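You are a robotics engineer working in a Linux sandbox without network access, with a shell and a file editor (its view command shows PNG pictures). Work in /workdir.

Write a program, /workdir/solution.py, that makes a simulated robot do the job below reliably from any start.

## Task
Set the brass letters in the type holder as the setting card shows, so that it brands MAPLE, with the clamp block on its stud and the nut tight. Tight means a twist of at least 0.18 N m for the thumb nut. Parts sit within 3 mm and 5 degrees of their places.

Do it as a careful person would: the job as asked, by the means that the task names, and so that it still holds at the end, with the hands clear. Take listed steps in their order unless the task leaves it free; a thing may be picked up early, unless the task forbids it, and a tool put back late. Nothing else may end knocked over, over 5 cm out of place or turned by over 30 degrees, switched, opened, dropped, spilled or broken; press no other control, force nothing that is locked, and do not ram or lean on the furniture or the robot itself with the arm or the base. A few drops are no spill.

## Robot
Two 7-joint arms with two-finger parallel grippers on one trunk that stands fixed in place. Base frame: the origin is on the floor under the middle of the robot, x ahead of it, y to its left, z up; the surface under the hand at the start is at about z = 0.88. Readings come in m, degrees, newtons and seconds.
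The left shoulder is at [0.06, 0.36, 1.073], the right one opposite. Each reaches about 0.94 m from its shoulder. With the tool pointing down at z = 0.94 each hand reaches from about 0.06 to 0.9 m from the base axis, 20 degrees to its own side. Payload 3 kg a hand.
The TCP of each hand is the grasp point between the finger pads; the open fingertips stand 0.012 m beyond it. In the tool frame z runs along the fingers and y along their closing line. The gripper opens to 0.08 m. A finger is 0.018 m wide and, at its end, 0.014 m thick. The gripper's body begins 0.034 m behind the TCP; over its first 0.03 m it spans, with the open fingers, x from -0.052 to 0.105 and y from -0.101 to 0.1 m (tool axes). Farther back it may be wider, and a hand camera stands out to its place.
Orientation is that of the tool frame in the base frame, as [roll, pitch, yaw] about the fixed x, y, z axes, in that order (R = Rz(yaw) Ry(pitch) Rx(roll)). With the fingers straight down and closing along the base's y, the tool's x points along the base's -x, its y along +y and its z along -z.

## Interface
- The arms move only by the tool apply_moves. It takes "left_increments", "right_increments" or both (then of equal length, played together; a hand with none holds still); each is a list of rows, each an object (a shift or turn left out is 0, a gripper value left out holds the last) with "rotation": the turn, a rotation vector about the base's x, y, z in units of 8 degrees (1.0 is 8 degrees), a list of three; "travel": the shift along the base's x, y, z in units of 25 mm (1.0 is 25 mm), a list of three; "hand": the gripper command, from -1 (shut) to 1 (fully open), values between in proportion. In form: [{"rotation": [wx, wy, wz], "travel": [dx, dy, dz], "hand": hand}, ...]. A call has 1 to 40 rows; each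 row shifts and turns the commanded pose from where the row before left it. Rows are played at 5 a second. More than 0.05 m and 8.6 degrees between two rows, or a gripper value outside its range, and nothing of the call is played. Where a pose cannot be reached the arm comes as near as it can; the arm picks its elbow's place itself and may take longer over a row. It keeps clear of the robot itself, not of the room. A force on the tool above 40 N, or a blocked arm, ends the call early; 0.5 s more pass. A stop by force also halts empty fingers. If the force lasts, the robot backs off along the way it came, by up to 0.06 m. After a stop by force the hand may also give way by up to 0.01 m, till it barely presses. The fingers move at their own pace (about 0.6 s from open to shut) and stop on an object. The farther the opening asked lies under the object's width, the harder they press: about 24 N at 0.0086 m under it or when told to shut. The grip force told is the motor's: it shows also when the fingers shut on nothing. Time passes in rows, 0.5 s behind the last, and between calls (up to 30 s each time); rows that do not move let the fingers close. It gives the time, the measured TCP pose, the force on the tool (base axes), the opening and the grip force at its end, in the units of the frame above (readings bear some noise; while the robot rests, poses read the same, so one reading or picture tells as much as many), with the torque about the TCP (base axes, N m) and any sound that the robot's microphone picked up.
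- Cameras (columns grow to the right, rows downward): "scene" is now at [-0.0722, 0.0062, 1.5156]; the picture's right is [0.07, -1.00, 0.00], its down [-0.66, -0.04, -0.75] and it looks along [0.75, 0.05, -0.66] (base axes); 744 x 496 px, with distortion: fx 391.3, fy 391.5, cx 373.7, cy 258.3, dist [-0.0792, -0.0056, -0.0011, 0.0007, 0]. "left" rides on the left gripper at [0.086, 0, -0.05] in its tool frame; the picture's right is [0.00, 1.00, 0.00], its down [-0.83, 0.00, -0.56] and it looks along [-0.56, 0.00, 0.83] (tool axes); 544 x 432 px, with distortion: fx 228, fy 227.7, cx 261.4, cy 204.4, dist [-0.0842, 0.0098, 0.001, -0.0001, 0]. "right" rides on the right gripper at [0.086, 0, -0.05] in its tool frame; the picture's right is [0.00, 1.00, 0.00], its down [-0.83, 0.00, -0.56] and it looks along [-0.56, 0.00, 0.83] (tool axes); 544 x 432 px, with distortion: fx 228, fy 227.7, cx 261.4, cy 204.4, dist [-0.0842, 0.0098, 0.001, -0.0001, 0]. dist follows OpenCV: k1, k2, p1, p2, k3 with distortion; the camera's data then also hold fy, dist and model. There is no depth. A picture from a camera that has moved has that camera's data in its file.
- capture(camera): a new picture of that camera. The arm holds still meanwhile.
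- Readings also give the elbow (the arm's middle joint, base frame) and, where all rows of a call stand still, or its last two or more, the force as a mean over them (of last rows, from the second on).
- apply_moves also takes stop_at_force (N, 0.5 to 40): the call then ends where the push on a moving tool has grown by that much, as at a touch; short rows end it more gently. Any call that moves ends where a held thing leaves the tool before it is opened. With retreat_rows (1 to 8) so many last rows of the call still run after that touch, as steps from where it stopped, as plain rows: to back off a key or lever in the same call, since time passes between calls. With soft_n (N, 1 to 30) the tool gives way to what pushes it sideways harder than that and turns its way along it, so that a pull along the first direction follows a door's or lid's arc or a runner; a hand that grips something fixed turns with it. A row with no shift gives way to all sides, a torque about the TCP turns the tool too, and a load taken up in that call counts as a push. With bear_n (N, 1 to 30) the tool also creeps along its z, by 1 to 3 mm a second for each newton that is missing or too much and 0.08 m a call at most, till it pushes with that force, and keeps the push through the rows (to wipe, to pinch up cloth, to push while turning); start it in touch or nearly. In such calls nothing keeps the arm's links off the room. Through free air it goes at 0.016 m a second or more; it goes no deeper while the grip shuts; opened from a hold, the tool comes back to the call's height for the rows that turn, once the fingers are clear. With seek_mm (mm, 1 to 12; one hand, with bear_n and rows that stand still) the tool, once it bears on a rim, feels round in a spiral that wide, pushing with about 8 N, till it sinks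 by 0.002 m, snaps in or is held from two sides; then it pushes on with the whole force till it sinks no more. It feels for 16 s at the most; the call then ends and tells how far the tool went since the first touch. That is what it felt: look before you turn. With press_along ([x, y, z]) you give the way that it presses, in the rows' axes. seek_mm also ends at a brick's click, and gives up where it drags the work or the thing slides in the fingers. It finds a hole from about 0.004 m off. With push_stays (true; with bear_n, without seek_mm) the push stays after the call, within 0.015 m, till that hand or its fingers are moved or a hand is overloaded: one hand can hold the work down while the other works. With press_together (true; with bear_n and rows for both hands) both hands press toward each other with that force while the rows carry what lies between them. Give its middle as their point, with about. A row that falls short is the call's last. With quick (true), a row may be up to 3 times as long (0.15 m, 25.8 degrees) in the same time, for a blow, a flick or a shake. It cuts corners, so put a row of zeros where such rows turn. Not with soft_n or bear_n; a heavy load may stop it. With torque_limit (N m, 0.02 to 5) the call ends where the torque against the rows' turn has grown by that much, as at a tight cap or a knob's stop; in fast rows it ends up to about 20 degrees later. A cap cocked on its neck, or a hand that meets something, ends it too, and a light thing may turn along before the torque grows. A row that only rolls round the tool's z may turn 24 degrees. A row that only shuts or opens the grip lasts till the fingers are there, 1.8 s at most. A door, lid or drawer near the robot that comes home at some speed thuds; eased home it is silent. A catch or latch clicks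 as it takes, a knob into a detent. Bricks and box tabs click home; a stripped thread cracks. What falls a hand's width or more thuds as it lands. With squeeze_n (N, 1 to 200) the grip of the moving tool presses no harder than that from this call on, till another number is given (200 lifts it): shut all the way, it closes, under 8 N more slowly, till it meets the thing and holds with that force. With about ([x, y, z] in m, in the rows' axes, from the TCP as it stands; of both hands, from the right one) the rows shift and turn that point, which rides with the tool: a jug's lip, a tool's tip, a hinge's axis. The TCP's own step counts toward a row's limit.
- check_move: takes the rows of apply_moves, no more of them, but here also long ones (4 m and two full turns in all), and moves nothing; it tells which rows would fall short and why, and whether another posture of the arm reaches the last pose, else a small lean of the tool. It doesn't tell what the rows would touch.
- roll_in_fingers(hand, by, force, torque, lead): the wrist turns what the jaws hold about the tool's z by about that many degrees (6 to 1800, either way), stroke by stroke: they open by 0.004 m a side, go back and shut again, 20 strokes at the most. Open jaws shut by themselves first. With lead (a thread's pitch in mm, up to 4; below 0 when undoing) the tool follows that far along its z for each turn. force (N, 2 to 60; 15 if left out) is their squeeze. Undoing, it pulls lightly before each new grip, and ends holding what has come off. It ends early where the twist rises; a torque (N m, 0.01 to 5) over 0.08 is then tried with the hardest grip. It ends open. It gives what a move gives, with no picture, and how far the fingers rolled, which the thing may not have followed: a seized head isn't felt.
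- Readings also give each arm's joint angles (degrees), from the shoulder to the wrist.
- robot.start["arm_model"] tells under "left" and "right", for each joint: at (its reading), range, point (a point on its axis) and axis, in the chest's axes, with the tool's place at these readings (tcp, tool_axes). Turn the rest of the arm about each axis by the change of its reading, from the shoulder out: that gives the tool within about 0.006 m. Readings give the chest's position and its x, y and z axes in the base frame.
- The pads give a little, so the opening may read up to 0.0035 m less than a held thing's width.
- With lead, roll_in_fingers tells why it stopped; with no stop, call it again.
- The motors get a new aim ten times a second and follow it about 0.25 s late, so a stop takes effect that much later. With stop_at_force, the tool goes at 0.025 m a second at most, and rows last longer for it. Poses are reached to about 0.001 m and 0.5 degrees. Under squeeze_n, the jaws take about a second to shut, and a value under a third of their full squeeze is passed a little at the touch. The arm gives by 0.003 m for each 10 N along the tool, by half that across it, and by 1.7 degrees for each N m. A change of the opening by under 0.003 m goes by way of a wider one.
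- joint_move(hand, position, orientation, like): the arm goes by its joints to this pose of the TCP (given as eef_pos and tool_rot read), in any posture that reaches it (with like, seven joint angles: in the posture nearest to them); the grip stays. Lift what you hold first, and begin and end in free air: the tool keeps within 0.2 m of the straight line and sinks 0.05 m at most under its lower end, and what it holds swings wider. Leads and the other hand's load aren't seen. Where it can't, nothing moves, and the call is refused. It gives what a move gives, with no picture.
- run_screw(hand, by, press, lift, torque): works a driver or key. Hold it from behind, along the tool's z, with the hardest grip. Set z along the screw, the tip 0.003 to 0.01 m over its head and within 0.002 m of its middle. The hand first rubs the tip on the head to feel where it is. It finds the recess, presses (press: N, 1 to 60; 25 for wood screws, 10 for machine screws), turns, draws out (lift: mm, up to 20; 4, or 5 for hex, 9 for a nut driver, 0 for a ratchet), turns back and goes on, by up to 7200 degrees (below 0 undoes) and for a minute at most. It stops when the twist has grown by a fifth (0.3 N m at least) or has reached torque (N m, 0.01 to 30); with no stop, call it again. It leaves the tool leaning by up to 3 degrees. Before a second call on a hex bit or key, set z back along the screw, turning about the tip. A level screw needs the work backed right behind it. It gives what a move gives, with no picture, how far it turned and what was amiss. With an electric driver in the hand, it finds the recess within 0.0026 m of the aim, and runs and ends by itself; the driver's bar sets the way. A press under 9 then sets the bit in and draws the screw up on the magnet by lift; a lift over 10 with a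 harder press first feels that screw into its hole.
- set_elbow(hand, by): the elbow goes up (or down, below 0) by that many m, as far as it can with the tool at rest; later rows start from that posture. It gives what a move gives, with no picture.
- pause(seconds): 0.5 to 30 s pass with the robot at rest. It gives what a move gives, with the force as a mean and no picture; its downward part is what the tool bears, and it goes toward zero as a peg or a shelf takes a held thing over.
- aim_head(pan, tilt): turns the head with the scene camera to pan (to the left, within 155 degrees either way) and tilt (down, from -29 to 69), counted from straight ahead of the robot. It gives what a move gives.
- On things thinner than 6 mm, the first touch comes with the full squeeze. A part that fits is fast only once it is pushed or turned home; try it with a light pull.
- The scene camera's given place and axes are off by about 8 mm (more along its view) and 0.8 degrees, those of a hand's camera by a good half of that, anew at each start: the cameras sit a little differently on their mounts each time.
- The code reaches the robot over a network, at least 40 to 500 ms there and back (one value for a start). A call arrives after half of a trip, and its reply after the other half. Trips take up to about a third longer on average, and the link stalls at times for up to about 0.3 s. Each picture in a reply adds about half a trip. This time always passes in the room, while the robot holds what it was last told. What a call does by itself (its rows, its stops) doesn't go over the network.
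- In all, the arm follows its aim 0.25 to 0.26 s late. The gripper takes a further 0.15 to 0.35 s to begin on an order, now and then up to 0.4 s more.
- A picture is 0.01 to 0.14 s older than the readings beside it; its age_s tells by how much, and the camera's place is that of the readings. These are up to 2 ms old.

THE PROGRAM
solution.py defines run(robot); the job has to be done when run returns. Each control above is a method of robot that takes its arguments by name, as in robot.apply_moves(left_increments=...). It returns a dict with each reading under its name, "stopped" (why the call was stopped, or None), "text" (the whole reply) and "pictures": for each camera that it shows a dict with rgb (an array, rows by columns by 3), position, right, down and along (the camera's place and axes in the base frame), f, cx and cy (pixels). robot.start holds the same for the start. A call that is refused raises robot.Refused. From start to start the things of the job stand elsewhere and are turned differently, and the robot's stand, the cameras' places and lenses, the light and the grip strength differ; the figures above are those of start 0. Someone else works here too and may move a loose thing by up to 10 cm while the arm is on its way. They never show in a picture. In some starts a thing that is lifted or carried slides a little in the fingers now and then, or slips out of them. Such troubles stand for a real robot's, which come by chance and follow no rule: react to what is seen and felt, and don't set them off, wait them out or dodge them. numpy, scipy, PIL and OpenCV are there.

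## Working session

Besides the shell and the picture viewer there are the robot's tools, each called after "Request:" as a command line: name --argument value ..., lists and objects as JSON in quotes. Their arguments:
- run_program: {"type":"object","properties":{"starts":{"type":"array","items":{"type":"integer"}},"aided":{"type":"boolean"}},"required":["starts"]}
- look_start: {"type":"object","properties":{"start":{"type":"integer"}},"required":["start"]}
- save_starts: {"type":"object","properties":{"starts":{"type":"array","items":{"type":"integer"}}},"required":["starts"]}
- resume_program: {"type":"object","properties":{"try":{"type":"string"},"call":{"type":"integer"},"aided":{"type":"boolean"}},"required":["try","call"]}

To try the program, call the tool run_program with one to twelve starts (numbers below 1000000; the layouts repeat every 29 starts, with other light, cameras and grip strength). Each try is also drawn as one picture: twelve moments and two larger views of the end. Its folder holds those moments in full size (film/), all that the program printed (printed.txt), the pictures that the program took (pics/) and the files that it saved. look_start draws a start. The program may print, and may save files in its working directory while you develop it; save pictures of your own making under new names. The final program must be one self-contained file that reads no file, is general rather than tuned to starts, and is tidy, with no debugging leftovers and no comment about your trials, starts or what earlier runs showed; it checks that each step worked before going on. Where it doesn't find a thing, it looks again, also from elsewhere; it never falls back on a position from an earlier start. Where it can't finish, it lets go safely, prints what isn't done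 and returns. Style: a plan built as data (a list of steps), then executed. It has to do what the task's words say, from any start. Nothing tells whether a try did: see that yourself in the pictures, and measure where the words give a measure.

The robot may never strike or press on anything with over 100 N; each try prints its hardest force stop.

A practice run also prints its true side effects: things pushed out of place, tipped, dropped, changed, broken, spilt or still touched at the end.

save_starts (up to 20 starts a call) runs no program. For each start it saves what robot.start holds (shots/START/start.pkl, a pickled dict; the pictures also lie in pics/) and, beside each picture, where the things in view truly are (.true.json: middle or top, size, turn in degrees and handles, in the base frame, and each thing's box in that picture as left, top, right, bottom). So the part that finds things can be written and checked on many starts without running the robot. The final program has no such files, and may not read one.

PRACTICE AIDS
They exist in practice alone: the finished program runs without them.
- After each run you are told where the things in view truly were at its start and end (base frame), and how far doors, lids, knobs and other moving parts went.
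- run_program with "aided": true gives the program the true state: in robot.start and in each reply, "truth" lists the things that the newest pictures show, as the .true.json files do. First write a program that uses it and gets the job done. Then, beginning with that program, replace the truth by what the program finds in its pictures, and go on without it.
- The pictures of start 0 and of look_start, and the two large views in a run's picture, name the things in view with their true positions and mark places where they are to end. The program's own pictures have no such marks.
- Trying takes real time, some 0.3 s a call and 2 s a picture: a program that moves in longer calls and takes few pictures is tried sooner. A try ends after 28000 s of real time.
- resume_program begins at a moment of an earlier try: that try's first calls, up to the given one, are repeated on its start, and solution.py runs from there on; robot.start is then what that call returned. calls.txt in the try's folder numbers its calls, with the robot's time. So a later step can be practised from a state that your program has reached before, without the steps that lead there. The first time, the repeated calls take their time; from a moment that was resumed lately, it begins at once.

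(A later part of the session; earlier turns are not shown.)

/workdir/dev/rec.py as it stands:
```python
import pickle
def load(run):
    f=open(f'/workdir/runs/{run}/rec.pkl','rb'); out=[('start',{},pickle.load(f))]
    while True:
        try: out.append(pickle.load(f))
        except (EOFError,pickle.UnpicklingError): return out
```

```bash
cd /workdir; cat src/d_bench.py
```

```text
# ---------------------------------------------------------------- what is known of the bench

MARGINS = (.008, .005, .003, .0015, .0005)      # grades of sideways clearance
CLOSE = .2                                      # the sight of a close look


class Relief:
    """The heights of things over the bench top, on a millimetre grid."""
    HALF = 520

    def __init__(self, centre, things):
        self.corner = centre[:2] - self.HALF * .001
        self.heights = np.zeros((2 * self.HALF, 2 * self.HALF), np.float32)
        self.grown = {0: self.heights}
        for solid in sorted(solids_of(things), key=lambda s: s[:, 2].max()):
            ring = cv2.convexHull(np.int32((solid[:, :2] - self.corner) * 16000))
            cv2.fillConvexPoly(self.heights, ring, float(solid[:, 2].max() - TABLE), shift=4)

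    def cells(self, points):
        cell = np.clip(np.rint((points[..., :2] - self.corner) * 1000).astype(int), 0, 2 * self.HALF - 1)
        return cell[..., 1], cell[..., 0]

    def top(self, points, margin=0.):
        """The highest level within a margin of each point."""
        radius = int(margin * 1000)
        if radius not in self.grown:
            self.grown[radius] = cv2.dilate(self.heights, disc(radius))
        return TABLE + self.grown[radius][self.cells(points)]

    def rise(self, points, margin):
        """How far a cloud of points (the last axis but one) has to rise to be clear."""
        return (self.top(points, margin) - points[..., 2]).max(-1)

    def clearance(self, points):
        """The widest of the margins that a cloud of points keeps; 0 where it touches something."""
        best = np.zeros(points.shape[:-2])
        for margin in MARGINS[::-1]:
            best = np.where(self.rise(points, margin) < -.0012, margin, best)
        return best


class Bench:
    """The holder, the things that are to be left alone, and the loose parts as last seen."""

    def __init__(self, holder):
        self.holder = holder
        self.fixtures = []
        self.loose = []
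        self.seated = []            # the names of the parts in the holder
        self.bare = np.zeros((1, 1), np.float32)
        self.ground = np.zeros((1, 1, 3))

    def place(self, name, short=0.):
        """A part as it sits in the holder, at its place or that far short of it."""
        foot = self.holder.to_base([HOME[name] + short, 0, RAIL if name == "nut" else FLOOR])
        return Thing(name, foot, self.holder.yaw)

    def standing(self):
        return [self.holder] + self.fixtures + [self.place(name) for name in self.seated]

    def relief(self, *but, wary=True, more=()):
        """All but some loose parts.  Wary, it takes the back of the bench to be full of other work."""
        things = self.standing() + [t for t in self.loose if all(span(t.foot, b.foot) > .008 for b in but)]
        board = next((t for t in self.fixtures if t.name == "board"), self.holder.shifted(0, .115))
        back = [Thing("back", board.to_base([0, start + .2, 0]), board.yaw, (1., .4, height))
                for start, height in ((.075, .012), (.22, .1))]
        return Relief(self.holder.foot, things + back * wary + list(more))

    def named(self, name):
        return next((thing for thing in self.loose if thing.name == name), None)

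    def forget(self, thing):
        self.loose = [t for t in self.loose
                      if span(t.foot, thing.foot) > .008 and (t.name != thing.name or t.name == "block")]

    def at_home(self, thing, slack):
        """Whether a part is at its place in the holder."""
        x, y, _ = self.holder.to_own(thing.foot)
        return max(abs(x - HOME[thing.name]), abs(y)) < slack and abs(wrap(thing.yaw - self.holder.yaw)) < 5

    def brass(self, but=None):
        """The solids that look like brass in a picture."""
        things = [t for t in self.standing()[1:] + self.loose
                  if t is not but and (t.name == "card" or t.name in WIDTH)]
        return [self.holder.to_base(corners(CHANNEL))] + solids_of(things)

    def grey(self):
        """The solids that could pass for the clamp block or the nut."""
        return solids_of(t for t in self.standing() if t.name != "board")

    def follow_holder(self, view, ends):
        """Fit the holder anew, lengthwise too if the view shows its ends; tells whether it is there."""
        fit = self.holder
        if ends:
            bases = [fit_outline(replace(fit, name="base").shifted(x, 0), [view]) for x in (0, -.01, .01, -.02, .02)]
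            fit = replace(max(bases, key=lambda t: t.score), name="holder")
        fit = fit_outline(fit, [view], solids_of([*map(self.place, self.seated), *self.loose]),
                          vary=lambda holder, dy, dyaw: holder.shifted(0, dy, dyaw), steps=(.0006, .4))
        if fit.score > .45:
            self.holder = fit
        return fit.score > .45

    def map_fixtures(self, views):
        """Find the large things round the holder; tells whether all are found."""
        found = [find_fixture(name, views, self.holder) for name in ("board", "card", "vice", "scale")]
        self.fixtures = [thing for thing in found if thing]
        self.ground = lattice(self.holder.foot, self.holder.yaw, .4, .3, .002)
        self.bare = np.zeros(self.ground.shape[:2], np.float32)
        return all(found)

    def feet(self, view, point, height, relief):
        """Where a thing can stand if the view shows this point of it, that high over its foot."""
        feet = []
        for level in TABLE + np.array([0, SIZE["board"][2], BASE]):
            foot = view.through(point, level + height) - up(height)
            if (abs(relief.top(lattice(foot, 0, .006, .006, .006)) - level) < .001).any():
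                feet.append(foot)
        return feet

    def spot(self, view):
        """The loose parts that a view shows."""
        relief = Relief(self.holder.foot, self.standing())
        known = [self.holder.to_base(corners(CHANNEL))] + solids_of(
            t for t in self.standing()[1:] if t.name != "board")

        def rests(thing):
            under = relief.top(lattice(thing.foot, thing.yaw, .005, .005, .005))
            return max(abs(under[1, 1] - thing.foot[2]), under.max() - thing.foot[2]) < .001

        def best(tries, least):
            return max((t for t in tries if t.score > least and rests(t)), key=lambda t: t.score, default=None)

        found, brass = [], view.cue("brass", known)
        for point in brass_spots(view, known):
            if all(span(point, thing.middle) > .015 for thing in found):
                letter = best((letter for foot in self.feet(view, point, .018, relief)
                               for letter in read_faces(view, foot, .009)
                               if stands_out(letter, view, brass)), LETTER_SURE)
                found += [letter] if letter else []
        known += solids_of(found)
        for point in brass_spots(view, known):
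            if all(span(point, thing.middle) > .015 for thing in found):
                block = best((fit_block(foot, [view], known) for foot in self.feet(view, point, .012, relief)),
                             BLOCK_SURE)
                found += [block] if block and view.shows(block) else []
        for name in ("clamp", "nut"):
            if name not in self.seated:
                height = SIZE[name][2]
                part = best((fit_part(replace(rough, foot=foot), view, self.grey())
                             for rough in patches(name, [view], view.origin, .3, 3, self.grey())
                             for foot in self.feet(view, rough.foot + up(height), height, relief)), PART_SURE)
                found += [part] if part and view.shows(part) else []
        return [thing for thing in found if thing.name not in self.seated and thing.sight < .55]

    def gone(self, thing, view):
        """Whether the view shows the place of a loose part, and neither its colour nor its hole there."""
        top = lattice(thing.foot + up(thing.size[2]), thing.yaw, .009, .009, .0015)
        cover = [solid for t in self.standing()[1:] if t.name != "board" for solid in t.solids()]
        colour = view.sample(view.cue(CUE[thing.name], cover), top)
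        empty = view.sight(thing.middle) < .55 and np.isfinite(colour).all() and colour.mean() < .25
        return empty and not (thing.name in ("clamp", "nut") and refit(thing, view, self.grey()))

    def update(self, view):
        """Take in what a view shows; a poorer sight of an unmoved part does not replace a better one."""
        def newer(new, old):
            if (new.name == "block") != (old.name == "block"):
                return old.name == "block" or new.sight < min(CLOSE, old.sight + .02)
            return new.sight < max(old.sight, CLOSE) or span(new.foot, old.foot) > .02 * new.sight

        self.loose = [thing for thing in self.loose if not self.gone(thing, view)]
        for new in self.spot(view):
            rivals = [old for old in self.loose
                      if span(old.foot, new.foot) < .014 or old.name == new.name != "block"]
            if all(newer(new, old) for old in rivals):
                self.loose = [thing for thing in self.loose if thing not in rivals] + [new]
        self.bare = np.fmax(self.bare, view.sample(view.cues["bare"], self.ground))

    def inside(self, points):
        """How far points lie within the ring of the things that stand on the bench, and so from its edges."""
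        footprints = np.vstack([t.to_base(t.body()) for t in [self.holder] + self.fixtures])
        ring = cv2.convexHull(np.float32(footprints[:, :2]))
        return np.array([cv2.pointPolygonTest(ring, tuple(point[:2]), True) for point in points])

    def hazard(self, points, relief):
        """How bad it is to let a part fall over each of these points; 0 over the clear bench top."""
        under = relief.top(points, .008) - TABLE
        return np.maximum((under > .01) * (1 + 20 * under), 2 * ramp(self.inside(points), .01, -.03))

    def free_spots(self, relief):
        """Bare places among the things that stand on the bench and along the board, and the room round each."""
        free = (cv2.blur(self.bare, (3, 3)) > .4) & (relief.top(self.ground) < TABLE + .001)
        rooms = cv2.distanceTransform(np.uint8(free), cv2.DIST_L2, 5)[::6, ::6].ravel() * .002
        points = self.ground[::6, ::6].reshape(-1, 3)
        for board in (thing for thing in self.fixtures if thing.name == "board"):
            line = board.to_base([[x, 0, board.size[2]] for x in np.arange(-.132, .133, .012)])
            clear = [room * (relief.top(line, room) < line[:, 2] + .001) for room in (.026, .036)]
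            points, rooms = np.vstack([points, line]), np.r_[rooms, np.max(clear, 0)]
        good = (rooms > .021) & (self.inside(points) > .008)
        return points[good], rooms[good]
```

```bash
cd /workdir; cat src/g_job.py
```

```text
# ---------------------------------------------------------------- the job

HEAD_AIMS = ((0, 45), (30, 45), (-30, 45), (0, 60), (60, 45), (-60, 45))
SURROUNDINGS = ([(.22, .03), (-.22, .03)], [(-.3, .15), (0, .2), (.3, .15)])      # in the holder's frame, like SEARCH
SEARCH = [(x, y) for y in (.05, .15, -.03) for x in (0, .17, -.17)] + [(.3, .08), (-.3, .08), (.1, .25), (-.1, .25)]
PROOF, TWIST = .2, .32              # N m: the twist that the nut has to bear, and the most that it is given
EASED = .033                        # the fingers' opening between two strokes at the nut


class Job:
    """The steps of the work, and what they have found and done so far."""

    def __init__(self, robot):
        self.robot = robot
        self.arms = left, right = [Arm(robot, "left"), Arm(robot, "right")]
        left.other, right.other = right, left
        self.bench = self.planner = None
        self.leads = {}             # for each part, the places where it was last seen or may have fallen
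        self.doubted = set()        # the parts that may lie otherwise than they seem
        self.wanted = None          # the part that is being fetched
        self.checked = set()        # the parts that were seen or felt to sit right

    # Looking.

    def look(self, point, yaws=None, ahead=.035, height=.15, arms=None):
        """A picture of a point from the handiest of these yaws; None where no arm gets there."""
        relief, options = self.bench.relief(), []
        for arm, tilt in product(arms or [arm for arm in self.arms if arm.load] or self.planner.arms, (0, -15, -30)):
            outward = bearing(point - arm.shoulder)
            for rank, yaw in enumerate(yaws or (outward, outward - arm.sign * 60)):
                pose = arm.wound(viewpoint(point, yaw, ahead, height, tilt))
                pose = pose.at_least(pose.point[2] + arm.rise(pose, relief, arm.shape()) + .002)
                if arm.strain(pose) < 1:
                    options.append((2 * arm.strain(pose) ** 2 + .3 * rank + arm.parked - tilt / 50, arm, pose))
        for _, arm, pose in sorted(options, key=lambda option: option[0])[:4]:
            with suppress(Unreached):
                arm.travel(pose, self.bench, insist=False)
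                return arm.snap()
        return None

    def take_in(self, view):
        if view:
            self.bench.update(view)
            self.leads.update({thing.name: [thing.foot] for thing in self.bench.loose})

    def holder_from_head(self):
        for pan, tilt in HEAD_AIMS:
            view = View(self.robot.capture(camera="scene")["pictures"]["scene"])
            holder = find_holder([view], np.array([.55, 0, 0]), .75)
            if holder:
                return holder
            self.robot.aim_head(pan=pan, tilt=tilt)
        raise Mishap("the type holder is not to be seen")

    def calibrate(self, arm):
        """Views round the holder, from which the arm's camera is put right; none if it is out of reach."""
        holder, views = self.bench.holder, []
        near, side = (holder.to_base([-arm.sign * x, y, 0]) for x, y in ((.04, 0), (.1, .04)))
        outward = bearing(near - arm.shoulder)
        arm.camera_error = np.zeros(6)
        for point, yaws, ahead, height in ((side, [holder.yaw + 90, outward], .07, .27),
                                           (near, [outward + arm.sign * 70], .035, .17),
                                           (near, [holder.yaw + 90, outward], .1, .2),
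                                           (near, [outward - arm.sign * 80], .035, .17)):
            views.append(self.look(point, yaws, ahead, height, [arm]))
            if not views[-1]:
                return []
        arm.camera_error = camera_error(views)
        for view in views:
            view.correct(arm.camera_error)
        return views

    def survey(self):
        """Find the holder, what stands round it, and the loose parts."""
        for arm in self.arms:
            arm.park()
        self.bench = Bench(self.holder_from_head())
        views = {arm: self.calibrate(arm) for arm in self.arms}
        arms, views = [arm for arm in views if views[arm]], sum(views.values(), [])
        holder = arms and find_holder(views, self.bench.holder.foot, .15)
        if not holder:
            raise Mishap("the hands' cameras do not find the type holder")
        self.bench = bench = Bench(stud_ahead(holder, views))
        for places in SURROUNDINGS:
            points = [bench.holder.to_base([x, y, 0]) for x, y in places]
            views += filter(None, [self.look(point, None, .07, .27, arms) for point in points])
            if bench.map_fixtures(views):
                break
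        for view in views:
            self.take_in(view)
        self.planner = Planner(bench, arms)
        for name in ("clamp", "nut"):           # unnoticed, they could pass for bare bench top
            self.locate(name)

    def look_at_holder(self, x):
        """Look across the channel at that x, and bring the holder's pose up to date."""
        for height in (.16, .24):
            holder = self.bench.holder
            view = self.look(holder.to_base([x, 0, 0]), [holder.yaw + 90, holder.yaw - 90], .03, height)
            if view and self.bench.follow_holder(view, ends=True):
                return view
        for y in (0, .08):
            view = self.look(holder.to_base([0, y, 0]), None, .07, .27)
            found = view and find_holder([view], holder.foot, .15)
            if found:
                self.bench.holder = found.shifted(0, 0, 180 * (abs(wrap(found.yaw - holder.yaw)) > 90))
                break
        raise Mishap("the type holder is not where it was")

    def circle(self, point, yaw, ahead, height):
        """Views of a point from four sides, as far as the arms get there."""
        views = (self.look(point, [yaw + turn + aside for aside in (0, 25, -25)], ahead, height)
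                 for turn in (0, 90, 180, 270))
        return [view for view in views if view]

    def examine(self, block):
        """Look at a block from above and from all round; gives it with its true size and its face,
        or None if it is no lying letter."""
        bench = self.bench
        above = self.look(block.foot)
        self.take_in(above)
        block = next((t for t in bench.loose if span(t.foot, block.foot) < .014 and t.name == "block"), None)
        if not block or not above:
            return None
        views = self.circle(block.foot, block.yaw, .075, .125) + [above]
        letter = max((t for view in views for t in read_faces(view, block.foot, .009)),
                     key=lambda t: t.score, default=None)
        bench.forget(block)
        if letter and letter.score > .85:
            bench.loose.append(letter)
            return None
        block = fit_block(block.foot, views, bench.brass())
        bench.loose.append(turned_to_face(block, views) if block.score > BLOCK_SURE else block)
        return bench.loose[-1] if block.score > BLOCK_SURE else None

    def rummage(self, name, point, least=STRAY_SURE):
        """Look from all round for a part near a point; gives it as a stray unless it lies as it was thought to."""
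        bench = self.bench
        views = self.circle(point, bench.holder.yaw + 45, .07, .15)
        unsure = [t for t in bench.loose if t.name in (name, "block") and span(t.foot, point) < .08]
        if len(views) > 1:
            middle, axes, score = find_tumbled(name, views, point, bench.relief(*unsure, wary=False))
            misses = sum(span(pose.point, middle) < .015 for pose in self.planner.failed)
            if score > least + .04 * misses:
                stray = boxed(name, middle, axes)
                for thing in unsure:
                    same = np.linalg.norm(thing.middle - stray.middle) < .004 and not stray.face
                    if same and (thing.name == name or thing.face):
                        return thing
                    if thing.name == name or span(thing.foot, stray.foot) < .03:
                        bench.loose.remove(thing)
                return stray
        for view in views:
            self.take_in(view)
        return None

    def search(self, name):
        """Look for a part, first where it was last; after each look, yields what may be that part or None."""
        leads, examined = self.leads.get(name, []), []

        def blocks(points, radius):
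            def rank(block):
                return min(span(block.foot, point) for point in points) + block.sight / 10 - block.face / 50

            for block in sorted((t for t in self.bench.loose if t.name == "block" and name in WIDTH), key=rank):
                if rank(block) < radius and block.face:
                    yield block
                elif rank(block) < radius and all(span(block.foot, foot) > .014 for foot in examined):
                    examined.append(block.foot)
                    yield self.examine(block)

        for point in leads:
            yield self.take_in(self.look(point, height=.19))
        for point in leads:
            yield from blocks([point], .1)
            yield self.rummage(name, point)
        for x, y in SEARCH:
            yield from blocks([self.bench.holder.foot], 1)
            yield self.take_in(self.look(self.bench.holder.to_base([x, y, 0]), height=.19))
        for point in leads + examined:
            yield self.rummage(name, point, STRAY_SURE - .1)

    def locate(self, name):
        """The loose part of that name, or a block or a stray that may be it."""
        for thing in chain([None], self.search(name)):
            if thing := self.bench.named(name) or thing:
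                return name in self.doubted and thing.name != "stray" and self.rummage(name, thing.foot) or thing
        raise Mishap(f"the {name} is not to be found")

    # Handling.

    def choose(self, thing, detour):
        """The move that seats a part or stands it up or, where that is awkward, brings it to a better spot."""
        bench, planner = self.bench, self.planner
        for arm in self.arms:
            arm.unwind()
        for wary in (True, False):
            relief = bench.relief(thing, wary=wary)
            move = planner.furthering(thing, relief)
            if not move or move.grasp.cost > detour + 1:
                shift = planner.shifting(thing, relief)
                if shift and (not move or shift.grasp.cost + detour < move.grasp.cost):
                    move = shift
            if move:
                return move
        others = [t for t in bench.loose if t is not thing and (t.name in HOME or t.name == "block")]
        others.sort(key=lambda t: span(t.foot, thing.foot))
        kept_free = Thing("room", thing.foot, 0, (.2, .2, .0012))
        for count in range(1, len(others) + 1):
            if planner.takes(shifting_grasps(thing), bench.relief(thing, *others[:count], wary=False)):
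                for other in others[count - 1::-1]:
                    if move := planner.shifting(other, bench.relief(other, wary=False, more=[kept_free])):
                        return move
                break
        raise Mishap(f"no hand can get at the {thing.name}")

    def confirm(self, thing, view):
        """A part as it is seen from just over it."""
        bench = self.bench
        if thing.name == "block":
            fit = fit_outline(thing, [view], bench.brass(), (4, 2))
            if fit.score > .4 and span(fit.foot, thing.foot) < .004:
                return thing
            bench.forget(thing)
            self.take_in(view)
        else:
            self.take_in(view)
            seen = bench.named(thing.name)
            if not seen or seen is thing:
                rival = any(span(t.foot, thing.foot) < .008 and t.name not in (thing.name, "block")
                            for t in bench.loose)
                seen = not rival and refit(thing, view, bench.grey() * (thing.name not in WIDTH))
                bench.forget(thing)
                bench.loose += [seen] * bool(seen)
            if seen and thing.name == "nut":
                seen.yaw = thing.yaw
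            if seen and span(seen.foot, thing.foot) < .008 and abs(wrap(seen.yaw - thing.yaw)) < 12:
                return seen
        raise Mishap(f"the {thing.name} is not where it was")

    def pick(self, move):
        bench, arm, grasp = self.bench, move.arm, move.grasp
        self.planner.failed.append(grasp.pose)
        self.doubted.add(self.wanted)
        arm.travel(grasp.pose.moved(up(HOVER - .0014 * min(0, grasp.pose.tilt))), bench, grasp.opening)
        thing = grasp.thing if grasp.thing.name == "stray" else self.confirm(grasp.thing, arm.snap())
        grasp = replace(grasp, thing=thing, pose=grasp.pose.carried(grasp.thing, thing))
        hand = grasp.pose.to_base(hand_skin(round(grasp.opening - .002, 3)))
        if bench.relief(thing, wary=False).rise(hand, 0) > .001:
            raise Mishap(f"there is no room for the fingers at the {thing.name}")
        clear = bench.relief(wary=False, more=[thing]).rise(grasp.pose.to_base(hand_skin(0)), .003)
        arm.go(grasp.pose.moved(up(min(HOVER, clear + .004))))
        arm.centre(grasp.pose.point)
        if arm.feel(replace(arm.pose, point=np.r_[arm.pose.point[:2], grasp.pose.point[2]]), 4, .003) > .003:
            bench.forget(thing)
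            raise Mishap(f"the fingers met something on their way down to the {thing.name}")
        arm.set_fingers(0)
        bench.forget(thing)
        if not grasp.fits(arm.width):
            raise Mishap(f"the fingers did not get hold of the {thing.name}")
        self.planner.failed.pop()
        self.leads[self.wanted] = [lead for lead in self.leads.get(self.wanted, []) if span(lead, thing.foot) > .02]
        if thing.name != "stray":
            self.doubted.remove(self.wanted)
        arm.load = grasp.centred(arm.reading("eef_pos"))
        arm.lift(.03)

    def release(self, arm):
        opening, arm.load = arm.load.opening, None
        arm.set_fingers(opening)
        arm.lift(.03)

    def put_down(self, move, anyhow=False):
        arm = move.arm
        self.planner.spent.append(move.place)
        self.planner.failed.append(move.place)
        arm.travel(move.place.moved(up(.03)), self.bench)
        arm.go(move.place.moved(up(.018)), step=.01)
        if arm.feel(move.place.moved(up(-.003)), 3, .0015) > .0115 and not anyhow:
            raise Mishap(f"something lies where the {arm.load.thing.name} was to be put down")
        self.planner.failed.pop()
        self.release(arm)
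        self.bench.loose += [replace(move.result, face=False)] * (move.result.name != "stray")
        self.take_in(self.look(move.result.foot))
        if not any(t.name in WIDTH and span(t.foot, move.result.foot) < .02 for t in self.bench.loose):
            self.leads[move.result.name if move.result.name in HOME else self.wanted] = [move.result.foot]

    def fetch(self, name):
        """Get a part into a hand so that it can be seated, standing it up or moving it first if need be."""
        self.wanted = name
        for moves in range(8):
            move = self.choose(self.locate(name), 2.5 + 2 * moves)
            self.pick(move)
            if not move.result:
                return move
            self.put_down(move)
        raise Mishap(f"the {name} does not get ready to be set")

    def bring_over(self, move, height, short=0.):
        """Carry the held part to a height over its place, or short of it; gives the tool's pose with it seated."""
        bench, arm, thing = self.bench, move.arm, move.arm.load.thing
        arm.travel(move.place.moved(up(height + .025)), bench)
        if not bench.follow_holder(arm.snap(), ends=False):
            raise Mishap("the type holder is not where it was")
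        target = bench.place(thing.name, short)
        if thing.name == "nut":
            target.yaw = thing.yaw + move.place.yaw - arm.load.pose.yaw
        place = arm.wound(arm.load.pose.carried(thing, target))
        arm.go(place.moved(up(height)), step=.01)
        arm.centre(place.point)
        return place

    def lower(self, arm, z, slack, force, radius):
        """Let the held part down to the tool's level z, feeling round where it bears on a rim.
        Once it has been pressed, the slack allows for its having slid in the fingers."""
        for ways in ((), (0,), (radius,), (radius,)):
            for way in ways:
                arm.press(force, way)
            if arm.pose.point[2] > z + .002:
                arm.feel(arm.pose.moved(up(z - arm.pose.point[2])), 4)
            if arm.reading("eef_pos")[2] < z + (slack if ways else .003):
                return
        raise Mishap(f"the {arm.load.thing.name} does not go in")

    def unseat(self, name, seen):
        """Count a part as loose again, as it was seen or with its place as a lead."""
        self.bench.seated.remove(name)
        self.leads[name] = [self.bench.place(name).foot]
        self.bench.loose += [seen] * bool(seen)
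        self.checked.discard(name)
        self.doubted.add(name)
        raise Mishap(f"the {name} does not sit right")

    def check_row(self):
        """Read the letters in the holder, of which one that was read before may be hidden now.
        Where one is off, the last counts as loose: setting it again pushes the whole row home."""
        bench = self.bench
        letters = [name for name in ROW if name in bench.seated]
        view = self.look_at_holder(np.mean([0] + [HOME[name] for name in letters]))
        row = {name: refit(bench.place(name), view) for name in letters}
        for name in letters:
            if not row[name] and name not in self.checked:
                view = self.look_at_holder(HOME[name] + .01)
                row[name] = refit(bench.place(name), view) or self.unseat(name, None)
        if not all(bench.at_home(seen, .0025) for seen in row.values() if seen):
            self.unseat(*row.popitem())
        self.checked.update(row)

    def set_letter(self, name):
        """Let a letter into the channel, short of its place if there is room, and push it home."""
        move = self.fetch(name)
        arm = move.arm
        short = .001 if any(HOME[other] > HOME[name] for other in self.bench.seated) else RUN_IN
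        place = self.bring_over(move, RAIL - FLOOR + .006, short)
        self.lower(arm, place.point[2] - .001, .009, 8, 4)
        arm.ease()
        arm.lift(.0007)
        along = self.bench.holder.axes[:, 0]
        for force in (3.5, 5, 7):
            to_go = (arm.pose.point - place.point) @ along + short + .002
            if arm.feel(arm.pose.moved(-to_go * along), force, .0006) < .0023:
                break
        self.bench.seated.append(name)
        self.release(arm)

    def set_clamp(self):
        move = self.fetch("clamp")
        place = self.bring_over(move, BODY + RELIEF + .003)
        self.lower(move.arm, place.point[2] + .007, .003, 6, 4)
        self.bench.seated.append("clamp")
        self.release(move.arm)

    def check_clamp(self):
        bench = self.bench
        for x in (HOME["clamp"], HOME["clamp"] - .025):
            view = self.look_at_holder(x)
            clamp = fit_outline(bench.place("clamp"), [view], solids_of(map(bench.place, ROW)), (4, 2))
            if clamp.score > .3 and bench.at_home(clamp, .003):
                return self.checked.add("clamp")
        self.unseat("clamp", None)

    def grip_nut(self, arm):
        """Shut the fingers on the nut on the stud, ready for a stroke; gives the grasp, or None if it is gone."""
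        grasp = grasp_of(self.bench.place("nut"), 0, higher=.001)
        grasp.pose = self.planner.stroke_start(arm, grasp.pose.point)
        arm.go(grasp.pose)
        arm.centre(grasp.pose.point)
        arm.set_fingers(0)
        return grasp if grasp.fits(arm.width) else None

    def stroke(self, arm, torque):
        """Turn the nut by one stroke and let go; tells whether it bore that torque."""
        if arm.opening and not self.grip_nut(arm):
            raise Mishap("the fingers did not get hold of the nut")
        bore = arm.twist(STROKE, torque)
        arm.set_fingers(EASED)
        return bore

    def set_nut(self):
        """Put the nut on the stud and give it a first turn."""
        move = self.fetch("nut")
        arm = move.arm
        place = self.bring_over(move, STUD_TOP - RAIL + .005)
        self.lower(arm, place.point[2] + .001, .008, 5, 3)
        if arm.reading("eef_pos")[2] < place.point[2] + .0025:
            self.let_go(arm)
            move = self.choose(replace(self.locate("nut"), name="stray", face=True), 99)
            self.pick(move)
            self.put_down(move)
            raise Mishap("the nut was upside down")
        self.bench.seated.append("nut")
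        arm.load = None
        for _ in range(4):
            self.stroke(arm, PROOF)
        arm.lift(.02)

    def tighten(self):
        """See by a light pull that the nut has taken the thread, run it down till it has borne the twist twice,
        give it more, and feel how high it stands."""
        nut = self.bench.place("nut")
        arm = min(self.planner.arms, key=lambda a: a.parked)
        top = self.planner.stroke_start(arm, nut.foot + up(nut.size[2] + TIP))
        arm.travel(top.moved(up(.01)), self.bench, EASED)
        grasp = self.grip_nut(arm)
        if not grasp or not arm.feel(arm.pose.moved(up(.008)), 2.5, .001) and grasp.fits(arm.width):
            arm.load = grasp
            self.unseat("nut", None)
        arm.set_fingers(EASED)
        if 2 not in accumulate(self.stroke(arm, PROOF) for _ in range(50)):
            raise Mishap("the nut does not get tight")
        for _ in range(4):
            self.stroke(arm, TWIST)
        arm.lift(.02)
        arm.set_fingers(0)
        arm.feel(top.moved(up(-.004)), 3, .001)
        proud = arm.reading("eef_pos")[2] - top.point[2]
        arm.lift(.03)
        if abs(proud) > .002:
            raise Mishap("the nut is not down on the clamp block")
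        self.checked.add("nut")

    def check_work(self):
        self.checked -= set(ROW)
        self.check_row()
        self.checked.add("all")

    def let_go(self, arm):
        """Put down what a hand still holds, or note where it may have fallen; then rise."""
        load = arm.load
        if load and load.fits(arm.width):
            arm.lift(.03)
            relief = self.bench.relief()
            moves = self.planner.setting_down(arm, load, load.pose.tilt, relief)
            self.put_down(next(self.planner.reached(moves), Move(arm, load, load.pose, 0, load.thing)), anyhow=True)
        elif load:
            way = np.linspace(arm.pose.point, arm.origin, 1 + round(span(arm.pose.point, arm.origin) / .1))
            self.leads[load.thing.name if load.thing.name in HOME else self.wanted] = list(way)
            self.doubted.add(self.wanted)
            arm.load = None
        elif not arm.parked and arm.pose.point[2] < TABLE + .07:
            arm.set_fingers(min(WIDE, arm.width + .008))
            arm.lift(.03)

    def recover(self):
        """Free the hands after a hitch, and see how the holder and the row in it stand."""
        for arm in self.arms:
            self.let_go(arm)
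        if self.planner:
            self.check_row()

    def stuck(self):
        """Whether a hand cannot get rid of its load, or keeps running into something."""
        return any(arm.load or arm.knocks > 2 for arm in self.arms)

    def withdraw(self):
        for arm in self.arms:
            self.let_go(arm)
            arm.park()


# ---------------------------------------------------------------- the plan

@dataclass(frozen=True)
class Step:
    aim: str
    do: callable
    done: callable
    tries: int = 12


def seated(name):
    return lambda job: name in job.bench.seated


def checked(name):
    return lambda job: name in job.checked


PLAN = [Step("find the holder and the parts", Job.survey, lambda job: job.planner, 3),
        *(step for letter in ROW for step in (
            Step(f"set the letter {letter}", partial(Job.set_letter, name=letter), seated(letter)),
            Step(f"check the letter {letter}", Job.check_row, checked(letter)))),
        Step("put the clamp block on its stud", Job.set_clamp, seated("clamp")),
        Step("check the clamp block", Job.check_clamp, checked("clamp")),
        Step("start the nut on the stud", Job.set_nut, seated("nut")),
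        Step("tighten the nut", Job.tighten, checked("nut"), 4),
        Step("look the work over", Job.check_work, checked("all"), 4)]


def attempt(robot, action, *arguments):
    """Whether an action went through; says what stood in its way if not."""
    try:
        action(*arguments)
    except (Mishap, robot.Refused, ValueError, cv2.error) as trouble:
        print(f"Hitch: {trouble}.")
        return False
    return True


def run(robot):
    job, tries = Job(robot), Counter()
    while steps := list(dropwhile(lambda step: step.done(job), PLAN)):
        tries[steps[0]] += 1
        if tries[steps[0]] > steps[0].tries or job.stuck():
            break
        if not attempt(robot, steps[0].do, job):
            any(attempt(robot, job.recover) for _ in range(3))
    any(attempt(robot, job.withdraw) for _ in range(3))
    print("Not done: " + "; ".join(step.aim for step in steps) + "." if steps else "Done.")
```

```bash
cd /workdir; cat dev/views.py; cat dev/load.py; cat tr.sh; cat /tmp/t22.py; cat /tmp/t14.py; ls runs | tail -8
```

```text
import re, numpy as np, rec
class Run:
    def __init__(s,S,run):
        s.S=S; s.R=rec.load(run); s.name=run
        s.err={}; side=None
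        for l in open(f'/workdir/runs/{run}/trace.txt'):
            if '> calibrate' in l: side=l.split()[-1]
            if '< calibrate' in l: s.err[side]=np.array(eval(l[l.index('['):]))
            if '< map_fixtures' in l:
                s.fix=[S.Thing(n,np.array(eval(p)),float(y)) for n,p,y in re.findall(r'(\w+)(\[[-\d., ]+\]) (-?[\d.]+)',l)]
        class Rb: start=s.R[0][2]
        s.robot=Rb()
    def captures(s,a=0,b=9999):
        return [i for i,(n,k,r) in enumerate(s.R) if n=='capture' and a<=i<=b and k['camera']!='scene']
    def view(s,i):
        n,k,r=s.R[i]; side=k['camera']; arm=s.S.Arm(s.robot,side); arm.camera_error=s.err.get(side,np.zeros(6))
        arm.reply=next(q for m,kk,q in s.R[i::-1] if isinstance(q,dict) and side+'_eef_pos' in q)
        s.robot.capture=lambda camera: r
        return arm.snap()
    def truth(s,i): return {t['name']:t for t in s.R[i][2].get('truth',[])}
    def bench(s):
        b=s.S.Bench(s.fix[0]); b.fixtures=s.fix[1:]; b.ground=s.S.lattice(b.holder.foot,b.holder.yaw,.4,.3,.002); b.bare=np.zeros(b.ground.shape[:2],np.float32); return b
import sys,pickle,numpy as np,cv2,glob,time
sys.path.insert(0,'/workdir/dev')
import data
def src(upto='z'):
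    return ''.join(open(f).read() for f in sorted(glob.glob('/workdir/src/*.py')) if f.split('/')[-1][0]<=upto)
def module(upto='z'):
    import types; m=types.ModuleType('sol'); sys.modules['sol']=m; open('/tmp/sol.py','w').write(src(upto)); exec(compile(src(upto),'/tmp/sol.py','exec'),m.__dict__); return m
def view(S,l):
    hid=[]
    if l['cam']!='scene' and hasattr(S,'finger_solids'):
        p,R=data.tool(l); hid=[s@R.T+p for s in S.finger_solids(l['read'][l['cam']+'_gripper_width'])]
    v=S.View(l['pic'],hid)
    if 'c' in l: v.origin=l['c'].p; v.axes=l['c'].R
    return v
def sheet(ims,cols,out='/workdir/v/a.png',k=1):
    h=max(i.shape[0] for i in ims); w=max(i.shape[1] for i in ims)
    ims=[np.pad(i if i.ndim==3 else np.dstack([i]*3),((0,h-i.shape[0]),(0,w-i.shape[1]),(0,0))) for i in ims]
    while len(ims)%cols: ims.append(ims[0]*0)
    o=np.vstack([np.hstack(ims[i:i+cols]) for i in range(0,len(ims),cols)]).astype(np.uint8)
    cv2.imwrite(out,cv2.resize(o,None,fx=k,fy=k,interpolation=cv2.INTER_AREA if k<1 else cv2.INTER_CUBIC)[...,::-1])
def cueim(v):
    c=v.cues; o=np.zeros(v.rgb.shape,np.float32)
    for k,col in dict(brass=(255,220,0),dark=(0,160,0),wood=(200,0,0),blue=(0,0,255),steel=(0,255,255),bare=(90,90,90)).items(): o+=c[k][...,None]*col
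    return o.clip(0,255)*(0.4+0.6*v.open[...,None])
#!/bin/sh
# tr.sh run from to [pattern to drop]
awk -v a=$2 -v b=$3 '$1>=a && $1<=b' /workdir/runs/$1/trace.txt | grep -v "check [lr].*every\|> take_in\|> follow\|> choose\|> confirm\|> bring\|> put_d\|capture\|look_at_holder\|> check_row\|> locate\|> map_f${4:+\|$4}" | sed 's/\b0\.\([0-9]\)/.\1/g; s/, /,/g; s/stopped in row \([0-9]*\) ([a-z]* hand): /STOP\1 /; s/the force on the tool changed.*/force/; s/it sank and bears.*touch:/sank/; s/stop_at_force/f/; s/   */ /g' | cut -c1-${W:-210}
import sys; sys.path.insert(0,'dev')
import load, views, numpy as np, cv2
S=load.module()
def crop(run,calls,name,half=.025):
    R=views.Run(S,run); ims=[]
    for c in calls:
        c=R.captures(0,c)[-1]; v=R.view(c); t=R.truth(c).get(name)
        if not t: continue
        p=np.array(t['centre']); u=v.project(p); r=int(half/np.linalg.norm(p-v.origin)*228)+1
        im=cv2.getRectSubPix(v.rgb,(2*r,2*r),tuple(map(float,u))); im=cv2.resize(im,(240,240),interpolation=cv2.INTER_CUBIC)
        cv2.putText(im,f"{c} t{t.get('tilt')}",(3,14),0,.45,(255,0,0),1); ims.append(im)
    return ims
if __name__=='__main__':
    ims=[]
    for a in sys.argv[2:]:
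        run,lo,hi=a.split(':'); ims+=crop(run,views.Run(S,run).captures(int(lo),int(hi)),sys.argv[1],.025 if 'clamp' not in sys.argv[1] else .035)
    load.sheet(ims,6)
import sys; sys.path.insert(0,'dev')
import rec, load, numpy as np
ims=[]
for a in sys.argv[1:]:
    run,*cs=a.split(':'); R=rec.load(run)
    for c in cs:
        i=max(i for i,(n,k,r) in enumerate(R) if n=='capture' and i<=int(c)); ims.append(R[i][2]['pictures'][R[i][1]['camera']]['rgb'][:340])
load.sheet(ims,3)
036_start415
036_start62
037_start322
037_start414
037_start416
037_start417
037_start418
037_start419
```

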